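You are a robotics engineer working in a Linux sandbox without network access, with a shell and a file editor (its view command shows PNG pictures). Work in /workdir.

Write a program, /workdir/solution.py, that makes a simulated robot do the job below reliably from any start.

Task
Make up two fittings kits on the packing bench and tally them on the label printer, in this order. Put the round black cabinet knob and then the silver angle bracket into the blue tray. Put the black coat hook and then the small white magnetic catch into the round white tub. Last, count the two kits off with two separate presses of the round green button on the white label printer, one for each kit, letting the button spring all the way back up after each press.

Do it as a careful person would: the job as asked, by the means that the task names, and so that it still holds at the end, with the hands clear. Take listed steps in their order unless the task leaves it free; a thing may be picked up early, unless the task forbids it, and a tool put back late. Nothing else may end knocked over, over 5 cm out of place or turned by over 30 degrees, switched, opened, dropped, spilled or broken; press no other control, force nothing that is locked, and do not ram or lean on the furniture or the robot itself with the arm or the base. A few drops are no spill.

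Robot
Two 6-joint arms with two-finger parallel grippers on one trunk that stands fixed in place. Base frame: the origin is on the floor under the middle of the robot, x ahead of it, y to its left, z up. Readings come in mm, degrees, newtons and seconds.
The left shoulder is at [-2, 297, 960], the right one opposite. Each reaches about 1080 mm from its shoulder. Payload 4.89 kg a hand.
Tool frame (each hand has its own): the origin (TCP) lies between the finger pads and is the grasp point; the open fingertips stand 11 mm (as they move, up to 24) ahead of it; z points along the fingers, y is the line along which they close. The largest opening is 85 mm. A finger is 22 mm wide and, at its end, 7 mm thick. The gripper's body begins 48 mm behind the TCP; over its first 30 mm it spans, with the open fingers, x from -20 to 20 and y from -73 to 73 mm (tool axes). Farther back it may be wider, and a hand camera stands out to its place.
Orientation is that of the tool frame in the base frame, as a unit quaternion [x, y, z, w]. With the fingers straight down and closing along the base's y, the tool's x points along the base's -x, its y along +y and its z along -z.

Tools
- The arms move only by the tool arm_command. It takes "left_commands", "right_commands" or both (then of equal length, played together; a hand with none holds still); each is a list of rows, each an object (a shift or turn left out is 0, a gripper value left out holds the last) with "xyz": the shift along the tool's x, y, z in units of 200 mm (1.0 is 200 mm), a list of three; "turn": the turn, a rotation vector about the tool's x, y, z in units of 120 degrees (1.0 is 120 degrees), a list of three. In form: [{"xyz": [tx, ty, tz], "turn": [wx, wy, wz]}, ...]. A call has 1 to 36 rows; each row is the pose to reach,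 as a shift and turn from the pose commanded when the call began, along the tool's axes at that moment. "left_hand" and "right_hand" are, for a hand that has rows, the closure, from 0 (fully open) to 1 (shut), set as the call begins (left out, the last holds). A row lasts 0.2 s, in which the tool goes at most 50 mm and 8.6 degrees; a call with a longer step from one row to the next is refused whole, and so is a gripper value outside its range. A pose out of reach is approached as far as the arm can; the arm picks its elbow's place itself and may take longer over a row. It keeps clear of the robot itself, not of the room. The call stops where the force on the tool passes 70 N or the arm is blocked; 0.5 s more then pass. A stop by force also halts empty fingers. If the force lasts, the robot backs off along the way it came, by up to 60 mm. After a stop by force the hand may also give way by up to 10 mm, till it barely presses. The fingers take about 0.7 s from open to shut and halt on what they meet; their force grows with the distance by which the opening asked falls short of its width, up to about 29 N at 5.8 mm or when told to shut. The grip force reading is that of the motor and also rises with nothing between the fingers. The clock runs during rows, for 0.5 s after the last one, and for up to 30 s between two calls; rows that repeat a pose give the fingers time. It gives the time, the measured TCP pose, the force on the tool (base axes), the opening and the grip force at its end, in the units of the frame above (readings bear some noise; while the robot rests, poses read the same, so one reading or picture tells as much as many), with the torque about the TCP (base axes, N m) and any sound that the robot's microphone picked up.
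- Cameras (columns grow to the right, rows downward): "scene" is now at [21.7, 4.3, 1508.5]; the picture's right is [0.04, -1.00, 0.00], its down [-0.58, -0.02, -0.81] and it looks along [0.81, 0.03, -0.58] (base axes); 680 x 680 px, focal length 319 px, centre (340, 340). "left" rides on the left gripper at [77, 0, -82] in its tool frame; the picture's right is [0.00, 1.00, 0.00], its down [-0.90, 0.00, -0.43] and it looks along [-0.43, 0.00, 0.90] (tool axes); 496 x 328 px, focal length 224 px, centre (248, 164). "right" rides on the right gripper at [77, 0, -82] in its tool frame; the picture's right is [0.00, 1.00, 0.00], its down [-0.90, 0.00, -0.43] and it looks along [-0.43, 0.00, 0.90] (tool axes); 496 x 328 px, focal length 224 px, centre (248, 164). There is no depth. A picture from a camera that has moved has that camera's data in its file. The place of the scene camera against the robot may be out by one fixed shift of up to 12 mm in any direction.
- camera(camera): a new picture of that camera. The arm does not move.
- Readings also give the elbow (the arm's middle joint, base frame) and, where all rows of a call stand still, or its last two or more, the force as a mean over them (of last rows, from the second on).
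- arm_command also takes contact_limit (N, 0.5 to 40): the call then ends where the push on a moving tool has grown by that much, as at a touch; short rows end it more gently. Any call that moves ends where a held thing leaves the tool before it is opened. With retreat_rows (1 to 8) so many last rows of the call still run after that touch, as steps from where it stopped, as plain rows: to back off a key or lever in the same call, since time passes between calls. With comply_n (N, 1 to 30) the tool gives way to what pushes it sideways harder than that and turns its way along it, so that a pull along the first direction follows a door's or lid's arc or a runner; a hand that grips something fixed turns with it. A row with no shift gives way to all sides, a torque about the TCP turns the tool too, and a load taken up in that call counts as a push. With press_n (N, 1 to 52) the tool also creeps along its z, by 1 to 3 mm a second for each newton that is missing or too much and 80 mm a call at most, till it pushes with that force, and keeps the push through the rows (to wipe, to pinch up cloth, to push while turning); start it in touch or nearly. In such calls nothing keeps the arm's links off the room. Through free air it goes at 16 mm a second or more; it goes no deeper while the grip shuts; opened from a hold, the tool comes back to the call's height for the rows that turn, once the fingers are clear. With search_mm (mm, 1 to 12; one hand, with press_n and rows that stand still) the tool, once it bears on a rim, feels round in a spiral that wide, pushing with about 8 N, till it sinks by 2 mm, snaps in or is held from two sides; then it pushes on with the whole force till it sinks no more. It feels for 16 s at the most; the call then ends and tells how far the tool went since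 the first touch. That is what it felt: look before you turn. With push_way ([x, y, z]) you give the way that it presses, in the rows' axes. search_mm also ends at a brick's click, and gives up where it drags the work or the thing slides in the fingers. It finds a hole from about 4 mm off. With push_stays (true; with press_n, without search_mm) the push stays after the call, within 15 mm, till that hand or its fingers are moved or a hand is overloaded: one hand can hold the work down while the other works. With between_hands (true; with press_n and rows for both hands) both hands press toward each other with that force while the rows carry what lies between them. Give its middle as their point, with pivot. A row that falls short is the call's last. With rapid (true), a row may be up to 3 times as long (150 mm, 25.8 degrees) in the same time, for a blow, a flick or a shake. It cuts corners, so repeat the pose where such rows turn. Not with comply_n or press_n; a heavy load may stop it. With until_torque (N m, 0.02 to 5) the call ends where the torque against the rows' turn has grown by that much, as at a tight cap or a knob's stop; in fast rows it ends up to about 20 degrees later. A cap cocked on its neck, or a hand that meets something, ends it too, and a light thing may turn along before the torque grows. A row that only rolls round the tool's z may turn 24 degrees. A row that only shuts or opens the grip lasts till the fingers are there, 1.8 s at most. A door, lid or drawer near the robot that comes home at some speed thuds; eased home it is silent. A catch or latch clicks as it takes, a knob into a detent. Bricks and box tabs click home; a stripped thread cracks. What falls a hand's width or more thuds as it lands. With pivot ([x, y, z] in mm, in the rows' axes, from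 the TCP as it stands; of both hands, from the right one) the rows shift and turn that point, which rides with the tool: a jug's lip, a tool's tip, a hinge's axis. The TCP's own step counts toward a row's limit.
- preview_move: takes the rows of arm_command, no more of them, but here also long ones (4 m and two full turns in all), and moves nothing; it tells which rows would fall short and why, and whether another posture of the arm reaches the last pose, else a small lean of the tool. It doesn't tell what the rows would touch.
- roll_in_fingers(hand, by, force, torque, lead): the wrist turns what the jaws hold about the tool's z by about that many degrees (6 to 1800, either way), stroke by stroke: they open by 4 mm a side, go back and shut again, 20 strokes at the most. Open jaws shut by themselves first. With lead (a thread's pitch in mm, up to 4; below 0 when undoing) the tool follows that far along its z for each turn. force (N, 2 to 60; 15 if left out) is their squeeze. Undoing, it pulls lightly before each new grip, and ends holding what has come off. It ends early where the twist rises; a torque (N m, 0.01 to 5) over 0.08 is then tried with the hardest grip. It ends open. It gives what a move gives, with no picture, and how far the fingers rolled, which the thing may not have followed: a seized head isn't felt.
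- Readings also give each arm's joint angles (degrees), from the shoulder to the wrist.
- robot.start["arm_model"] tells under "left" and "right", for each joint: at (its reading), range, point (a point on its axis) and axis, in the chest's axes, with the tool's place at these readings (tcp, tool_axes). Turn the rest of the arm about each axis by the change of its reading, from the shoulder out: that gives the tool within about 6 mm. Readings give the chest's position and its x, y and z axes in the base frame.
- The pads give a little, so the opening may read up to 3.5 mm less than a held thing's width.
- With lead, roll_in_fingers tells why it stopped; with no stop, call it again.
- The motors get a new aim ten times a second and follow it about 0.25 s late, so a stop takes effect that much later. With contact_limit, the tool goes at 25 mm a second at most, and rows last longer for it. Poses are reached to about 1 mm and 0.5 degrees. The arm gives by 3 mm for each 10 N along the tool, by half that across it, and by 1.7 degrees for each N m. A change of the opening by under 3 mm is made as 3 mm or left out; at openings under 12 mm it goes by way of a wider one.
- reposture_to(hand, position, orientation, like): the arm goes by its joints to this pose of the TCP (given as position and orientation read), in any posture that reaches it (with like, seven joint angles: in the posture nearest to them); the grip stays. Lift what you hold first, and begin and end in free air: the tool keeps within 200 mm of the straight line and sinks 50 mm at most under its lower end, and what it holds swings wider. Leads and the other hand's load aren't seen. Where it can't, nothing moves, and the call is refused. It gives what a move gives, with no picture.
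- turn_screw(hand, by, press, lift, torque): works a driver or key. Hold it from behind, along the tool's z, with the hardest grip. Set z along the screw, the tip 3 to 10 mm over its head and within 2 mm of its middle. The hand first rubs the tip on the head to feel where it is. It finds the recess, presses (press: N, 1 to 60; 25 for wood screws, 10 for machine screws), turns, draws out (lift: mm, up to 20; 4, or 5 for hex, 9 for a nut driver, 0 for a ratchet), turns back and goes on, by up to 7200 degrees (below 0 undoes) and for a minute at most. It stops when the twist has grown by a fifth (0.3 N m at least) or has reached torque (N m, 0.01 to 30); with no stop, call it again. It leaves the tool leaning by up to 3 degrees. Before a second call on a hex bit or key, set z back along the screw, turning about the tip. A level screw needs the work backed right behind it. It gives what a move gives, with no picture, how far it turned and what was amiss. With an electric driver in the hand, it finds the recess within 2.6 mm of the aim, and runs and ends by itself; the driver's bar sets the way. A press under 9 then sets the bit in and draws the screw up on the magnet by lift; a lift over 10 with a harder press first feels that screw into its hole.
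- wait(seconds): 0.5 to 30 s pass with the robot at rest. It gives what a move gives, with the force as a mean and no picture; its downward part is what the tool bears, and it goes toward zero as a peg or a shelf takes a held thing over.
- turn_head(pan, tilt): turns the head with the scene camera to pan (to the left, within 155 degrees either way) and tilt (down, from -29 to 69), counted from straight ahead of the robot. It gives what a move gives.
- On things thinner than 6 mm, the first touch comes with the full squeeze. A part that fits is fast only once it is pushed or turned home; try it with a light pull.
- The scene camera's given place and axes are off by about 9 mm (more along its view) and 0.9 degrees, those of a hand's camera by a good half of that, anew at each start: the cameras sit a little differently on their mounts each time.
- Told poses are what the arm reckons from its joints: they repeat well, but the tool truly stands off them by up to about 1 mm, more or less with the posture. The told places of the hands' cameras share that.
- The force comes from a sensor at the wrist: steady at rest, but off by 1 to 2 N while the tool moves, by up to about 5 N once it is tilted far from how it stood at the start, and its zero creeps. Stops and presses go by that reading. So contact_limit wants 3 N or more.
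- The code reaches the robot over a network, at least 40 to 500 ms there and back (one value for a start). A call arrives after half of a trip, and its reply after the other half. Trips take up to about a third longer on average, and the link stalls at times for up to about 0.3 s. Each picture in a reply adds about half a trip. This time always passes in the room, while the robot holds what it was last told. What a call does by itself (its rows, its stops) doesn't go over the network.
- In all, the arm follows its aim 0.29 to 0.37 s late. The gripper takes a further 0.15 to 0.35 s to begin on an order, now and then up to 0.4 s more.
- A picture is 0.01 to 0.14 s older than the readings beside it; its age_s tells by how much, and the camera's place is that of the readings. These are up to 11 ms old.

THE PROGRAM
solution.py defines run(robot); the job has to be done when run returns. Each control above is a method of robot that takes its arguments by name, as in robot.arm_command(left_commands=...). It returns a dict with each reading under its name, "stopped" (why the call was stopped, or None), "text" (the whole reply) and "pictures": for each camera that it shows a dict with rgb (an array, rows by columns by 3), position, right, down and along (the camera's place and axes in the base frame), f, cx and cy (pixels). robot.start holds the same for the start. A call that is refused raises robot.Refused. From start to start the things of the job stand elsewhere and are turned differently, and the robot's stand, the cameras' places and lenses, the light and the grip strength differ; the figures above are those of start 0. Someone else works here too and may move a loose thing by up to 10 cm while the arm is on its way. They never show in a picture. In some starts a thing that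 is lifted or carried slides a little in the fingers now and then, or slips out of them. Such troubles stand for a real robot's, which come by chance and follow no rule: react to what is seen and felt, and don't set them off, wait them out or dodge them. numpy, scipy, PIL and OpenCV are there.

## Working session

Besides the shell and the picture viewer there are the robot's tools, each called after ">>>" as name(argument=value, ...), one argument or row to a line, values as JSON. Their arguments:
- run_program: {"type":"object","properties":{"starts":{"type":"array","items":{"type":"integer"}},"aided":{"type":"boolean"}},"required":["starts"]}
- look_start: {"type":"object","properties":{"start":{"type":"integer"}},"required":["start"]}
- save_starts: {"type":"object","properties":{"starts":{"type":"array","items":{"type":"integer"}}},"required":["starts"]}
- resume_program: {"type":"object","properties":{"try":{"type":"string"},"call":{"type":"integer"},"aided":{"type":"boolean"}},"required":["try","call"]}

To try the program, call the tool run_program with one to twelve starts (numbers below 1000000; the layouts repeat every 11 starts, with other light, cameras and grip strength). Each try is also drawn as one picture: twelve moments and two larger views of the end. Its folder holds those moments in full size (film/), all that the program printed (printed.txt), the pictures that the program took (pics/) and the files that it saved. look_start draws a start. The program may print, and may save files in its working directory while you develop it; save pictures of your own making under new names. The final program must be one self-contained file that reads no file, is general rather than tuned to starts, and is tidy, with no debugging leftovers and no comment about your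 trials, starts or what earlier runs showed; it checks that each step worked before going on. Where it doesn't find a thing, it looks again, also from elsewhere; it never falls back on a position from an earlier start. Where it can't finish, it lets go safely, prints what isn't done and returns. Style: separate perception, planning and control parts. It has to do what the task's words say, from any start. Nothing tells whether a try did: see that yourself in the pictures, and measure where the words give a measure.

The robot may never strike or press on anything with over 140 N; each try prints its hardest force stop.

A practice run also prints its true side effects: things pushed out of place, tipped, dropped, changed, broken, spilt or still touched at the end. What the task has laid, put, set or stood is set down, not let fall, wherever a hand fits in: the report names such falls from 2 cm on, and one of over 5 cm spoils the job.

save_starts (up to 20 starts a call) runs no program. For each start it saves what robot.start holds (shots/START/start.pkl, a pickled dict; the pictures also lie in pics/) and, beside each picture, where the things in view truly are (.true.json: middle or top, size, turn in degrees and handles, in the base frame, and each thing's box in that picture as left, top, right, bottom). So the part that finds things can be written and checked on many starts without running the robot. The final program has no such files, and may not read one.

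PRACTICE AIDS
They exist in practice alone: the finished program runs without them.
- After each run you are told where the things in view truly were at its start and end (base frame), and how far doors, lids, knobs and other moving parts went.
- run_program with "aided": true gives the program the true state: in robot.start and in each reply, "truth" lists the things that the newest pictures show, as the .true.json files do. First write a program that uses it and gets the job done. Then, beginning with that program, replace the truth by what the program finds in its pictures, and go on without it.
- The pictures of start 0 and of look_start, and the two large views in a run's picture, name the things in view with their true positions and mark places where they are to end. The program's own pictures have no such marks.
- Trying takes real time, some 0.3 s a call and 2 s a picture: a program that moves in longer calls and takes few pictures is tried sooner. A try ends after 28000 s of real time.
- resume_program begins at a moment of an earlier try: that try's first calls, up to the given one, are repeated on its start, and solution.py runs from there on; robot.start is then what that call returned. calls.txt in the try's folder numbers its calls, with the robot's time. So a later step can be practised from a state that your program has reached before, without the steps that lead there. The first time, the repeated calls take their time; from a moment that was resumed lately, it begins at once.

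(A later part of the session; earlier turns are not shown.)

```bash
cd /workdir && ls && wc -l src/*.py && cat src/20_models.py && cat src/58_bench.py
```

```text
dev
pics
runs
shots
solution.py
src
src_006
src_010
start0
v
  142 src/10_geometry.py
  214 src/20_models.py
  253 src/30_views.py
  169 src/40_terrain.py
  144 src/50_search.py
   61 src/55_overview.py
  121 src/58_bench.py
  355 src/60_planning.py
  144 src/70_control.py
  349 src/80_job.py
 1952 total
# ======================================================================================
# What the robot knows beforehand: the shapes of its hands and of the things of the job
# ======================================================================================

FULL_OPENING = 85.0
PAD_HALF_WIDTH = 11.0
PAD_THICKNESS = 7.5
USUAL_BENCH_HEIGHT = 880.0  # only aims the first pictures; the height is then measured
BUTTON_HEIGHT = 122.0       # of the top of the printer's button over the bench
TALLEST = 170.0             # near the printer, what has not been seen is taken to stand this high
TALLEST_FAR = 330.0         # and farther off, this high


def fingertip(opening):
    """How far the fingertips stand ahead of the TCP; they swing forward as they shut."""
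    return np.sqrt(57.5 ** 2 - (opening / 2 - 5.7) ** 2) - 33.0


def finger_pieces(opening):
    """The pads, links and palm of the gripper in the tool frame."""
    face, tip = opening / 2, fingertip(opening)
    swing = np.radians(33.3) - np.arcsin((face - 5.7) / 57.5)
    knuckle = (30.6 + 31.7 * np.cos(swing), -83.5 + 31.7 * np.sin(swing))
    inner, outer = (face + 7.5, tip - 44.5), (face + 25.5, tip - 51.0)
    finger = [
        box((-PAD_HALF_WIDTH, PAD_HALF_WIDTH), (face, face + PAD_THICKNESS), (tip - 37.5, tip)),
        box((-8, 8), (face + PAD_THICKNESS, face + 13), (tip - 40, tip - 7)),
        bar(14, 6.5, [inner, outer]),
        bar(16, 7, [outer, knuckle]),
        bar(19.5, 6, [inner, (13.2, -77.5)]),
    ]
    palm = np.vstack([box((-19, 19), (-42, 42), (-100, -72)), box((-19, 19), (-20, 20), (-50,))])
    return finger + [piece * [1, -1, 1] for piece in finger] + [palm]


WRIST_PIECES = [
    lathe([(39, -200), (39, -98)]),
    box((-55, -30), (-22, 22), (-121, -81)),
    np.array([(x, y, z) for y in (-16, 16)
              for x, z in ((37, -124), (60, -93), (85, -80), (98, -103), (72, -116))], float),
]


@lru_cache(maxsize=None)
def _hand_points(opening):
    return np.vstack([surface(finger_pieces(opening), 5.0), surface(WRIST_PIECES, 12.0)])


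def hand_points(opening):
    """Points on the gripper, its camera and the wrist, in the tool frame."""
    return _hand_points(round(opening))


@dataclass(frozen=True)
class Grip:
    """A way to hold a part, in the part's frame."""
    point: tuple        # lies midway between the pads
    axis: tuple         # the fingers close along it
    width: float
    depths: tuple       # how far the fingertips must and may pass the point
    cost: float = 0.0


@dataclass(frozen=True, eq=False)
class Model:
    name: str
    pieces: list                    # its shape; as it usually stands, its foot is at z = 0
    tone: str                       # the picture channel in which it stands out
    period: int = 360               # a turn about z that leaves it alike; 0 if it is round
    contours: list = None           # what shows as edges, where that is not its silhouette
    creases: list = None            # what shows as edges in any pose, where not its pieces do
    other_rests: tuple = ()         # ways of lying after a fall: what then points down
    mirrors: tuple = (1,)           # the axes along which it is its own mirror image
    grips: tuple = ()
    floor: float = 0.0              # of a container, the height of its inner floor
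    seat: float = 0.0               # how high over the bench it is mounted
    plain: float = 0.6              # the least match score at which it counts as seen
    plain_inside: float = 0.52      # and the least inside a container

    def __eq__(self, other):
        return isinstance(other, Model) and self.name == other.name

    def __hash__(self):
        return hash(self.name)

    @cached_property
    def tumbled(self):
        """The same thing as it may show after a fall: at any slant, in any shade."""
        if self.period:
            k = np.arange(64) + 0.5
            downs = heading(137.5 * k) * np.sqrt(1 - (1 - k / 32) ** 2)[:, None] + np.outer(1 - k / 32, UP)
            downs = downs[(downs[:, self.mirrors] > 0).all(1)]
        else:
            downs = [turn([0, tilt, 0]) @ UP for tilt in range(20, 180, 20)]
        return replace(self, tone="relief", contours=self.creases, plain=0.45, plain_inside=0.45,
                       other_rests=(*self.other_rests, *downs))

    @cached_property
    def points(self):
        return surface(self.pieces, 1.5)

    @cached_property
    def sparse_points(self):
        return surface(self.pieces, 4.0)

    @cached_property
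    def core(self):
        """A few points well inside its outline."""
        return np.vstack([0.45 * piece.mean(0) + 0.55 * piece[::len(piece) // 6 + 1]
                          for piece in self.contours or self.pieces])

    @cached_property
    def middle(self):
        return (self.points.min(0) + self.points.max(0)) / 2

    def resting(self, down):
        """Its pose when it lies on z = 0 with `down` pointing down, its middle over the origin."""
        axes = Rotation.align_vectors([-UP], [unit(down)])[0].as_matrix()
        middle = axes @ self.middle
        return Pose(-np.array([*middle[:2], (self.points @ axes[2]).min()]), axes)


X, Y, Z = (1, 0, 0), (0, 1, 0), (0, 0, 1)

KNOB = Model(
    "cabinet knob", tone="black", period=0,
    pieces=[lathe([(11, 0), (11, 2), (5.5, 6)]), lathe([(5, 0), (5, 20)]),
            lathe([(8, 18), (16, 22), (16, 26), (11, 29), (2, 30)])],
    other_rests=((0.975, 0, -0.22), (0, 0, 1)),
    grips=(*(Grip((0, 0, 24), tuple(heading(a)), 32, (2, 16)) for a in range(0, 180, 15)),
           *(Grip((0, 0, 1), tuple(heading(a)), 22, (4, 10), cost=10) for a in range(0, 180, 30)),
           Grip((0, 0, 15), Z, 30, (2, 12), cost=8)))

BRACKET = Model(
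    "angle bracket", tone="silver", plain=0.44, plain_inside=0.44,
    pieces=[box((-20, 20), (-18, 18), (0, 2.5)), box((-20, -17.5), (-18, 18), (0, 40))],
    contours=[box((-18.7, 19.5), (-17.7, 17.7), (1.3,)), box((-18.7,), (-17.7, 17.7), (1.3, 39.5))],
    creases=[box((-18.7, 19.5), (-17.7, 17.7), (1.3,)), box((-18.7,), (-17.7, 17.7), (1.3, 39.5))],
    other_rests=((0, 1, 0), (1, 0, 1)),
    grips=(Grip((-16, 0, 20), Y, 36, (4, 16)),
           Grip((-18.7, 0, 25), X, 2.5, (2, 16), cost=6),
           Grip((5, 0, 1.3), Z, 2.5, (2, 16), cost=6)))

HOOK = Model(
    "coat hook", tone="black",
    pieces=[box((-15, 15), (-30, 30), (0, 3)), rod(4.6, (-12, 3), (-11, 29)),
            rod(4.6, (-11.5, 27), (-5, 34.5)), rod(4.6, (-7, 34), (20, 40.3))],
    other_rests=((0.967, 0, 0.255), (-0.967, 0, 0.255), (0, 0.98, 0.2), (0, -0.88, 0.46)),
    grips=(Grip((0, -4, 32), X, 10, (2, 14)),
           Grip((0, 0, 2), Y, 60, (4, 14), cost=3),
           Grip((0, 12, 1.5), Z, 3, (2, 14), cost=8),
           Grip((0, 0, 2), X, 30, (8, 14), cost=3)))

CATCH = Model(
    "magnetic catch", tone="white", period=180, plain=0.75, plain_inside=0.64,
    pieces=[box((-23, 23), (-8, 8), (0, 14))],
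    contours=[box((-22.3, 22.3), (-7.3, 7.3), (13,))],
    creases=faces((-22.5, 22.5), (-7.5, 7.5), (0.5, 13.5)), mirrors=(0, 1, 2),
    grips=(Grip((0, 0, 7), X, 46, (-2, 0.5)), Grip((0, 0, 7), Y, 16, (-2, 1), cost=4)))

TRAY = Model(
    "blue tray", tone="blue", period=180, floor=4.0,
    pieces=[box((-70, 70), (-50, 50), (0, 4)),
            *(box((-70, 70), ys, (0, 35)) for ys in ((-50, -46.5), (46.5, 50))),
            *(box(xs, (-50, 50), (0, 35)) for xs in ((-70, -66.5), (66.5, 70)))],
    contours=[box((-70, 70), (-50, 50), (0, 35))])

TUB = Model(
    "white tub", tone="shaded", period=0, floor=4.0, plain=0.45,
    pieces=[lathe([(43, 0), (43, 4)]),
            *(lathe([(40.5, 0), (43.5, 0), (47, 60), (50, 60)], (a, a + 15))
              for a in range(0, 360, 15))],
    contours=[lathe([(49, 59.5)], range(0, 360, 8))])

BUTTON = Model("print button", tone="green", period=0, seat=BUTTON_HEIGHT - 8,
               pieces=[lathe([(10, 0), (10, 8)])])

KITS = ((KNOB, TRAY), (BRACKET, TRAY), (HOOK, TUB), (CATCH, TUB))
PRESSES = 2


@dataclass(frozen=True, eq=False)
class Thing:
    """A model at the pose in which it was seen."""
    model: Model
    pose: Pose
    score: float = 0.0

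    @cached_property
    def points(self):
        return self.pose.apply(self.model.points)

    @property
    def middle(self):
        return self.pose.apply(self.model.middle)

    @property
    def foot(self):
        return np.array([*self.middle[:2], self.points[:, 2].min()])

    @property
    def top(self):
        return self.points[:, 2].max()

    def covers(self, points, margin=0.0):
        """Which points lie over its footprint, widened by the margin."""
        sides = ConvexHull(self.pose.apply(np.vstack(self.model.pieces))[:, :2]).equations
        return (np.asarray(points)[..., :2] @ sides[:, :2].T + sides[:, 2]).max(-1) < margin

    def holds(self, part):
        """Whether the part lies in this container."""
        return self.covers(part.middle, -8) and part.foot[2] < self.top - 15


class Bench:
    """The height map of the bench and the things found on it.

    Its frame lies on the bench top under the printer's button, x pointing into the bench.
    """

    def __init__(self, frame):
        self.frame, self.yaw = frame, bearing(frame.axes[:, 0])
        self.things, self.last_seen, self.doubted = {}, {}, {}     # each by its model
        self.homes = {}         # where each part lay before a hand first went for it
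        self.front = 2          # the row of the bench's front edge
        self.first_views = []   # the views from before anything was handled
        self.fixtures = None    # and the height map that they gave
        corner = Pose(frame.apply([-360, -700, 0]), frame.axes)
        self.ground = Terrain(corner, 2.0, np.full((290, 600), TALLEST))
        self.solid = 0 * self.ground.heights    # how high things were seen to stand
        places = frame.inverse().apply(self.ground.places)
        self.far = (places[..., 0] > 160) | (abs(places[..., 1] + 80) > 490)

    def chart(self, views):
        """Bring the height map up to date where these views see the bench."""
        found = measure_heights(views, self.ground)
        if self.fixtures is None:
            self.front = front_row(found.bare)
        self.solid = np.maximum(np.minimum(self.solid, self.ground.heights).clip(0, found.most),
                                found.least)
        heights = np.maximum(np.minimum(self.ground.heights, found.likely), self.solid)
        heights[:self.front + 6] = 0
        self.ground = self.ground.remade(heights)
        if self.fixtures is None:
            self.fixtures, self.first_views = self.ground, views
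        self.ground = self.ground.without_things(self.things.values())

    def terrain(self, but=None, fine=False):
        """All that is in the way, but for the thing of this model."""
        heights = self.ground.heights.copy()
        heights[self.far & (heights > TALLEST - 15)] = TALLEST_FAR
        heights[:self.front] = 0
        terrain = self.ground.remade(heights)
        return (terrain.finer() if fine else terrain).with_things(
            thing for model, thing in self.things.items() if model != but)

    def room(self, but=None):
        """A map of how far it is from each place to the nearest thing, or to the bench's edge."""
        terrain = self.terrain(but)
        free = terrain.heights < 2
        free[:self.front + 5] = False
        return terrain.remade(ndimage.distance_transform_edt(free) * terrain.cell)

    def resting_places(self, model, middles, radius, fallen):
        """Where the model's foot may be: on the bench or, after a fall, in or on something."""
        places = places_round(middles, radius)
        places[:, 2] = self.ground.level + model.seat
        places = places[self.ground.cells(places)[0] > self.front]
        if not model.grips:
            return places
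        broad = cv2.morphologyEx(self.fixtures.heights, cv2.MORPH_OPEN, disc(15))
        free = self.fixtures.remade(broad).grown(-6).at(places) < self.ground.level + 10
        tops = self.fixtures.grown(-2).at(places)
        raised = (tops > self.ground.level + 10) & (tops < self.ground.level + TALLEST - 15)
        for other in self.things.values():
            if other.model != model and not other.model.seat:
                free &= ~other.covers(places, 2)
                if other.model.floor:
                    inside = other.covers(places, -8)
                    tops[inside], raised[inside] = other.foot[2] + other.model.floor, True
        return np.vstack([places[free], np.c_[places[:, :2], tops][raised & fallen]])

    def novelty(self, thing):
        """A match's score; of a handled part, less what the first views already showed there."""
        home = self.homes.get(thing.model)
        if home is None or level_distance(home, thing.foot) < 25:
            return thing.score
        return thing.score - max(score_in(self.first_views, thing, self.ground) - 0.15, 0)

    def credit(self, thing):
        """A match's score over the least that counts, in the light of what else is known."""
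        model, credit = thing.model, self.novelty(thing) / thing.model.plain
        if not model.grips:
            return credit
        if any(other.model.floor and other.holds(thing) for other in self.things.values()):
            return credit * model.plain / model.plain_inside
        own = self.ground.remade(0 * self.solid).with_things([thing])
        allowed = np.maximum(own.grown(4).heights, thing.foot[2] - own.level + 8) + 3
        unburied = (self.solid < allowed)[own.heights > 0].mean()
        return credit * min(1, unburied / 0.85)

    def leaning(self, things, views, terrain):
        """Matches set free to rise and tip, each scored down for that freedom."""
        freed = (refine(thing, views, terrain, free=True) for thing in things)
        return [Thing(thing.model, thing.pose, thing.score - 0.06) for thing in freed
                if thing.foot[2] > terrain.level - 3]

    def find(self, model, views, middles, radius):
        """Search these views round the middles; notes and gives the thing, or None."""
        self.things.pop(model, None)
        fallen = model in self.homes
        places = self.resting_places(model, middles, radius, fallen)
        terrain = self.terrain()
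        found = sorted(search(model, views, terrain, places, fallen), key=self.credit, reverse=True)
        thing = found[0]
        if fallen and (self.credit(thing) < 1.3 or thing.foot[2] > terrain.level + 10):
            thing = max([thing, *self.leaning(found[:4], views, terrain)], key=self.credit)
        if self.credit(thing) < 1:
            return None
        self.note(thing)
        self.ground = self.ground.without_things([thing])
        return thing

    def note(self, thing):
        self.things[thing.model], self.last_seen[thing.model] = thing, thing.foot

    def still_there(self, thing, view):
        """False if the view ought to show the thing at its place and does not."""
        terrain = self.terrain(but=thing.model)
        if not view_weights([view], thing.model, thing.foot[None], terrain):
            return True
        again = refine(thing, [view], terrain)
        return again.score > 0.5 * thing.score and level_distance(again.foot, thing.foot) < 5
```

```bash
cd /workdir && cat src/70_control.py && cat src/80_job.py
```

```text
# ======================================================================================
# Control
# ======================================================================================


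class Setback(Exception):
    """A step did not work, but may at another try."""


class Slip(Setback):
    """The part has left the fingers."""

    def __init__(self, model, place):
        super().__init__(f"the {model.name} slipped out of the fingers")
        self.place = place


class FellShort(Setback):
    """An arm could not reach the pose that it was sent to."""


class Unfinished(Exception):
    """The job cannot go on."""


class Arm:
    """One arm with its gripper and its camera."""

    BATCH = 24  # rows in a call

    def __init__(self, robot, side):
        start = robot.start
        self.robot, self.side, self.pick, self.parked = robot, side, None, False
        self.offset = np.zeros(3)   # from where the arm reckons its tool to where the cameras would
        self._read(start)
        chest = Pose(np.array(start["chest position"]), np.array(start["chest axes"]).T)
        self.reach = Reach(start["arm_model"][side], chest)
        splay = 15 * np.sign(self.reach.base[1])
        self.rest = Pose(self.reach.base + 330 * heading(splay) + 290 * UP, tool_axes(splay))
        self.camera = Camera(side, self.pose.inverse() @ camera_pose(start["pictures"][side]))

    def _read(self, reply):
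        self.pose = Pose(reply[f"{self.side}_position"] + self.offset,
                         Rotation.from_quat(reply[f"{self.side}_orientation"]).as_matrix())
        self.opening = float(np.clip(reply[f"{self.side}_opening"], 0, FULL_OPENING))
        self.heard = str(reply.get("heard") or "")

    def correct(self, shift):
        """From now on, take the tool to be this far from where it was thought to be."""
        self.offset, self.pose = self.offset + shift, self.pose.shifted(shift)

    def _command(self, poses, **options):
        steps = [self.pose.inverse() @ pose for pose in poses]
        rows = [{"xyz": (step.place / 200).tolist(),
                 "turn": (Rotation.from_matrix(step.axes).as_rotvec(degrees=True) / 120).tolist()}
                for step in steps]
        reply = self.robot.arm_command(**{f"{self.side}_commands": rows}, **options)
        self._read(reply)
        return reply["stopped"]

    def _follow(self, waypoints, pace, **options):
        """Go through the waypoints at `pace` mm a row; gives what stopped the arm, or None."""
        self.parked = False
        poses = [self.pose]
        for waypoint in waypoints:
            if (np.linalg.norm(waypoint.place - poses[-1].place) > 0.3
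                    or turn_between(waypoint.axes, poses[-1].axes) > 0.2):
                poses += self.reach.between(poses[-1], waypoint, pace)[1:]
        poses = poses[1:] + poses[-1:]
        for first in range(0, len(poses), self.BATCH):
            batch = poses[first:first + self.BATCH]
            stopped = self._command(batch, **options)
            self._check_load()
            if stopped or not self._is_at(batch[-1], 15):
                return stopped
        return None

    def _is_at(self, pose, tolerance):
        return (np.linalg.norm(self.pose.place - pose.place) < tolerance
                and turn_between(self.pose.axes, pose.axes) < tolerance / 3)

    def move(self, *waypoints):
        """Move through free air."""
        stopped = self._follow(waypoints, self.pace + 1)
        if not stopped and self._is_at(waypoints[-1], 15) and not self._is_at(waypoints[-1], 4):
            stopped = self._follow(waypoints[-1:], self.pace)
        if stopped:
            raise Setback(f"the {self.side} arm was stopped ({stopped})")
        if not self._is_at(waypoints[-1], 6):
            raise FellShort(f"the {self.side} arm fell short")

    def feel_down(self, pose, force, pace=5.0):
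        """Go slowly down to the pose; True if a touch of this force ends the move sooner."""
        return bool(self._follow([pose], pace, contact_limit=force))

    def slide(self, shift, force):
        """Go along by a level shift, pressing down."""
        self._follow([self.pose.shifted(shift)], 4.0, press_n=force,
                     push_way=(-UP @ self.pose.axes).tolist())

    def height_over(self, pose):
        return self.pose.place[2] - pose.place[2]

    def rise(self, height):
        self.move(self.pose.shifted(UP * height))

    def set_opening(self, opening):
        if abs(opening - self.opening) > 1:
            self._command([self.pose] * 4, **{f"{self.side}_hand": 1 - opening / FULL_OPENING})

    def grip(self, pick):
        """Shut the fingers; True if they halt at the part's width."""
        self.set_opening(0)
        if max(pick.width - 4, 1) < self.opening < pick.width + 4:
            self.pick = pick
        return self.pick is not None

    def release(self):
        self.pick = None
        self.set_opening(self.opening + 2 * RELEASE_GAP)

    def _check_load(self):
        if self.pick and self.opening < 1:
            model, self.pick = self.pick.load.model, None
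            raise Slip(model, self.pose.place)

    @property
    def pace(self):
        return 25.0 if self.pick else 42.0

    @property
    def body(self):
        """Points on the hand and what it holds, in the tool frame."""
        hand = hand_points(self.opening)
        if not self.pick:
            return hand
        return np.vstack([hand, self.pick.load.pose.apply(self.pick.load.model.sparse_points)])

    def look(self):
        picture = self.robot.camera(camera=self.side)["pictures"][self.side]
        load = map(self.pick.load.pose.apply, self.pick.load.model.pieces) if self.pick else ()
        return View(picture, self.camera, self.opening, load)


# ======================================================================================
# The job: looking, planning and moving, step by step
# ======================================================================================

# Middles of the stretches of bench to be surveyed, in the bench's frame: first, and on a miss.
ZONES = ((-135, 140, 0), (-135, -100, 0), (-135, -340, 0))
SPARE_ZONES = ((-100, 300, 0), (-60, 20, 0), (-60, -220, 0), (-150, -470, 0))
# Orbits: the camera's height over the bench and, for each view, which way the camera faces, how
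# far it stands back and how far the tool leans outward.
WIDE = (285, ((-110, 125, 20), (-55, 125, 0), (0, 125, -10), (0, 0, 10), (55, 125, 0),
              (110, 125, 20)))
CLOSE = (230, ((-120, 90, 0), (-60, 100, 0), (0, 45, 0), (60, 100, 0), (120, 90, 0)))
STEEP = (220, ((-90, 45, 0), (0, 45, 0), (90, 45, 0)))
TRIES = 10
AWKWARD = 24.0  # rather than by a pick that costs more than this, a part is first drawn out


@dataclass
class Errand:
    """A part that is to go into a container, and what has been tried for it."""
    part: Model
    container: Model
    shared: bool                # whether another part is to follow it there
    draws: int = 0
    fall: float = GENTLE_FALL
    failed_picks: list = field(default_factory=list)


class Job:
    def __init__(self, robot):
        self.robot, self.bench = robot, None
        self.arms = [Arm(robot, side) for side in ("left", "right")]
        self.calibration = Calibration(arm.camera for arm in self.arms)

    # ---- Getting about ----

    def arm_for(self, place):
        """The arm that holds a part, else the one nearer to the place."""
        return min(self.arms, key=lambda arm: (not arm.pick, level_distance(arm.reach.base, place)))

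    def arm_with(self, plan):
        return next(arm for arm in self.arms if arm.reach is plan.reach)

    def travel(self, arm, pose, lowest=0.0):
        """Take a hand over all that stands by to the pose, with the other arm out of the way."""
        for other in self.arms:
            if other is not arm and pose is not arm.rest:
                self.park(other)
        terrain = self.bench.terrain().grown(CARRY_MARGIN if arm.pick else TRAVEL_MARGIN)
        lowest = max(lowest, terrain.level + (30 if arm.pick else 80))
        arm.move(*plan_route(arm.reach, arm.pose, pose, arm.body, terrain, lowest, arm.pace))

    def park(self, arm):
        if not arm.parked:
            self.travel(arm, arm.rest)
            arm.parked = True

    # ---- Looking ----

    def overview(self):
        """The bench's frame, roughly, from the first pictures that show the printer."""
        cameras = (Camera("scene"), *(arm.camera for arm in self.arms))
        pictures, first_pan = self.robot.start["pictures"], self.robot.start["head pan, tilt"][0]
        for k, pan in enumerate(np.clip(first_pan + np.array([0, 0, 45, -45, 90, -90]), -150, 150)):
            if k:
                for arm in self.arms:
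                    arm.move(arm.rest)
                self.robot.turn_head(pan=float(pan), tilt=35)
                pictures = {name: self.robot.camera(camera=name)["pictures"][name]
                            for name in pictures}
            views = [View(pictures[camera.name], camera) for camera in cameras]
            middle = 700 * heading(pan) + USUAL_BENCH_HEIGHT * UP
            yaw = bench_direction(views, middle, pan)
            button = spot_printer(views, middle, yaw)
            if button is not None:
                return Pose(button - BUTTON_HEIGHT * UP, turn(UP * yaw))
        raise Unfinished("the label printer was not found")

    def orbit(self, place, orbit):
        """Pictures of a place on the bench from several sides."""
        arm = self.arm_for(place)
        height, stations = orbit if arm.camera.calibrated else WIDE
        body = arm.body if arm.pick else hand_points(FULL_OPENING)
        terrain = self.bench.terrain().grown(TRAVEL_MARGIN)
        middle = np.array([*place[:2], terrain.level + height])
        views = []
        for facing, radius, lean in stations[::-1] if arm.reach.roll(arm.pose) < 0 else stations:
            yaw = self.bench.yaw + facing
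            pose = plan_viewpoint(arm.reach, arm.camera.on_tool.place,
                                  middle - radius * heading(yaw), yaw, lean, body, terrain)
            if pose:
                with suppress(FellShort):
                    self.travel(arm, pose)
                if not arm.pick:
                    arm.set_opening(FULL_OPENING)
                views.append(arm.look())
        return views

    def inspect(self, places, orbit):
        """Fresh views of these places, which also bring the height map up to date."""
        views = [view for place in places for view in self.orbit(place, orbit)]
        if not all(view.camera.calibrated for view in views):
            self.calibration.add(views, self.bench.ground.level)
        self.bench.chart(views)
        return views

    def survey(self):
        """Calibrate the hand cameras, chart the bench and find the things of the job."""
        self.bench = Bench(self.overview())
        zones = self.bench.frame.apply(ZONES)
        views = [view for zone in zones for view in self.orbit(zone, WIDE)]
        corners = self.calibration.add(views, USUAL_BENCH_HEIGHT)
        if len(corners) < 50:
            raise Unfinished("the hand cameras could not be calibrated")
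        origin = np.array([*self.bench.frame.place[:2], broadest_level(corners)])
        yaw = bench_direction(views, np.array([*zones[1, :2], origin[2]]), self.bench.yaw)
        self.bench = Bench(Pose(origin, turn(UP * yaw)))
        self.bench.chart(views)
        self.bench.find(BUTTON, views, [origin], 80)
        for model in (TRAY, TUB, KNOB, HOOK, CATCH, BRACKET):
            self.bench.find(model, views, zones, 190)
        self.feel_bench(zones[1])

    def feel_bench(self, near):
        """Touch a bare spot of the bench top, to make heights felt agree with heights seen."""
        arm = self.arm_for(near)
        touch = plan_probe(arm.reach, spots_aside(self.bench, near), self.bench.terrain())
        if not touch:
            return
        arm.set_opening(0)
        self.travel(arm, touch.shifted(UP * 20))
        touched = arm.feel_down(touch.shifted(-10 * UP), force=4, pace=2.0)
        error = arm.height_over(touch)
        arm.rise(HOVER)
        if touched and error < 4:
            for each in self.arms:
                each.correct(-error * UP)

    def locate(self, model):
        """Find a thing in fresh close views: near where it was last, else all over the bench."""
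        sweeps, views, looked = [ZONES, SPARE_ZONES], [], []
        misses = 0 if model in self.bench.last_seen else 2
        for _ in range(TRIES):
            if misses:
                views, looked = [], []
            if misses < 2:
                looked.append(self.bench.last_seen[model])
                views += self.inspect(looked[-1:], CLOSE)
                thing = self.bench.find(model, views, looked, 140)
                if thing and level_distance(looked, thing.foot).min() < 50:
                    return thing
            elif sweeps:
                zones = self.bench.frame.apply(sweeps.pop(0))
                thing = self.bench.find(model, self.inspect(zones, WIDE), zones, 220)
            else:
                break
            misses = 0 if thing else misses + 1
        raise Unfinished(f"the {model.name} was not found")

    def confirm(self, arm, thing):
        """A last look before the hand goes down; False if the thing seems to have been moved.

        A doubt does not count twice when closer looks have found the thing unmoved.
        """
        doubted = self.bench.doubted.pop(thing.model, None)
        if doubted is not None and level_distance(doubted, thing.foot) < 3:
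            return True
        if self.bench.still_there(thing, arm.look()):
            return True
        self.bench.doubted[thing.model] = thing.foot
        return False

    # ---- Handling parts ----

    def draw_out(self, thing, draw):
        """Slide a part that is hemmed in into the open."""
        arm = self.arm_with(draw)
        arm.set_opening(0)
        self.travel(arm, draw.pose.shifted(UP * HOVER))
        if arm.feel_down(draw.pose.shifted(-6 * UP), force=4) and arm.height_over(draw.pose) < 3:
            del self.bench.things[thing.model]
            arm.slide(draw.shift, force=6)
            self.bench.last_seen[thing.model] = thing.foot + draw.shift
        arm.rise(HOVER)

    def take(self, thing, pick, failed):
        """Pick a part up; gives the arm that then holds it."""
        arm = self.arm_with(pick)
        arm.set_opening(pick.opening)
        self.travel(arm, pick.pose.shifted(UP * HOVER))
        if not self.confirm(arm, thing):
            raise Setback(f"the {thing.model.name} does not show where it was")
        touched = arm.feel_down(pick.pose, force=5)
        blocked = arm.height_over(pick.pose) > 4
        if touched and not blocked:
            arm.rise(1.5)
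        if blocked or not arm.grip(pick):
            failed.append(pick.pose)
            arm.set_opening(pick.opening)
            arm.rise(HOVER)
            raise Setback(f"the grip on the {thing.model.name} failed")
        del self.bench.things[thing.model]
        arm.rise(30)
        return arm

    def set_down(self, arm, plan, fall):
        """Lower the part as planned and let go; False, still holding it, if it is held up."""
        arm.feel_down(plan.pose.shifted(UP * plan.lowest), force=4)
        landed = arm.height_over(plan.pose) < fall + 2
        if landed:
            load = arm.pick.load
            self.bench.note(Thing(load.model, plan.pose @ load.pose))
            arm.release()
        arm.move(plan.pose.shifted(UP * HOVER))
        return landed

    def deliver(self, arm, errand):
        """Set the part in the hand down in its container; False if that cannot be done."""
        container, failed = errand.container, []
        for attempt in range(4):
            target = self.locate(container) if attempt else self.bench.things[container]
            plan = plan_set_down(arm.pick, spots_in(target, errand.shared, errand.fall),
                                 self.bench.terrain(fine=True), failed)
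            if not plan:
                break
            self.travel(arm, plan.pose.shifted(UP * HOVER), lowest=target.top + 12)
            if self.confirm(arm, target):
                if self.set_down(arm, plan, errand.fall):
                    return True
                failed.append(plan.pose)
        return False

    def set_aside(self, arm, toward):
        """Set the part in the hand down on a free spot of the bench."""
        spots = spots_aside(self.bench, toward)
        plan = plan_set_down(arm.pick, spots, self.bench.terrain(fine=True))
        if not plan:
            raise Unfinished("there is no room to set a part down")
        self.travel(arm, plan.pose.shifted(UP * HOVER))
        if not self.set_down(arm, plan, GENTLE_FALL):
            self.inspect([plan.pose.place], STEEP)
            raise Setback("something lies where a part was to be set aside")

    def lies_in(self, part, container):
        """Look whether the part is in the container."""
        target, near = self.bench.things[container], self.bench.last_seen[part]
        views = self.inspect([target.foot], STEEP)
        target = self.bench.find(container, views, [target.foot], 140) or self.locate(container)
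        thing = self.bench.find(part, views, [near], 100)
        return bool(thing and target.holds(thing))

    def advance(self, errand):
        """Look at the part and do what is next for it; True once it is seen in its container."""
        part, container, bench = errand.part, errand.container, self.bench
        for arm in self.arms:
            if arm.pick:
                self.set_aside(arm, bench.last_seen[container])
                errand.fall = LONGEST_FALL
        thing = self.locate(part)
        target = bench.things.get(container) or self.locate(container)
        if target.holds(thing):
            return True
        reaches, terrain = [arm.reach for arm in self.arms], bench.terrain(part, fine=True)
        picks = [pick for reach in reaches
                 for pick in plan_picks(reach, thing, terrain, errand.failed_picks)]
        bench.homes.setdefault(part, thing.foot)
        if errand.draws < 3 and all(pick.cost > AWKWARD for pick in picks):
            errand.draws += 1
            draw = plan_draw(reaches, thing, terrain, bench.room(part))
            if draw:
                self.draw_out(thing, draw)
                return False
        direct = plan_transfer(picks, spots_in(target, errand.shared, errand.fall), terrain)
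        pick = direct or plan_transfer(picks, spots_aside(bench, target.foot), terrain)
        if not pick:
            raise Setback(f"no way to grip the {part.name} was found")
        arm = self.take(thing, pick, errand.failed_picks)
        return bool(direct) and self.deliver(arm, errand) and self.lies_in(part, container)

    def put(self, errand):
        """Put a part into its container."""
        for _ in range(TRIES):
            try:
                if self.advance(errand):
                    return
            except Setback as setback:
                print(f"Trying again, as {setback}.")
                if isinstance(setback, Slip):
                    self.bench.last_seen[errand.part] = setback.place
        raise Unfinished(f"the {errand.part.name} is still not in the {errand.container.name}")

    # ---- The printer ----

    def press(self):
        """Press the button once and let it spring back up."""
        for attempt in range(3):
            button = None if attempt else self.bench.things.get(BUTTON)
            button = button or self.locate(BUTTON)
            arm = self.arm_for(button.foot)
            touch = plan_press(arm.reach, button, self.bench.terrain())
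            if not touch:
                raise Unfinished("the print button is out of reach")
            hover = touch.shifted(UP * HOVER)
            if level_distance(arm.pose.place, hover.place) > 3 or arm.opening > 1:
                arm.set_opening(0)
                self.travel(arm, hover)
            before = arm.look()
            if attempt == 0 and not self.bench.still_there(button, before):
                continue
            arm.move(touch.shifted(UP * 8))
            for force in (14, 26, 40):
                arm.feel_down(touch.shifted(-UP * (6 + 0.4 * force)), force, pace=2.0)
                clicked = "click" in arm.heard
                if clicked:
                    break
            arm.move(hover)
            if display_changed(before, arm.look(), button) or clicked:
                return
        raise Unfinished("the printer does not take the press")

    def withdraw(self):
        """Set down whatever a hand still holds, and take both hands clear."""
        for arm in self.arms:
            if arm.pick:
                arm.feel_down(arm.pose.shifted(-UP * arm.height_over(self.bench.frame)), force=4)
                arm.release()
                arm.rise(HOVER)
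        for arm in self.arms if self.bench else ():
            self.park(arm)


def run(robot):
    job = Job(robot)
    steps = [("survey the bench", job.survey)]
    for k, (part, container) in enumerate(KITS):
        shared = any(later is container for _, later in KITS[k + 1:])
        steps.append((f"put the {part.name} into the {container.name}",
                      partial(job.put, Errand(part, container, shared))))
    steps += [(f"count kit {k + 1} off on the printer", job.press) for k in range(PRESSES)]
    try:
        while steps:
            steps[0][1]()
            print(f"Done: {steps.pop(0)[0]}.")
    except (Setback, Unfinished, robot.Refused) as trouble:
        print(f"Stopped, as {trouble}. Not done: {'; '.join(name for name, _ in steps)}.")
    try:
        job.withdraw()
    except (Setback, robot.Refused) as trouble:
        print(f"The hands could not be taken clear: {trouble}.")
```

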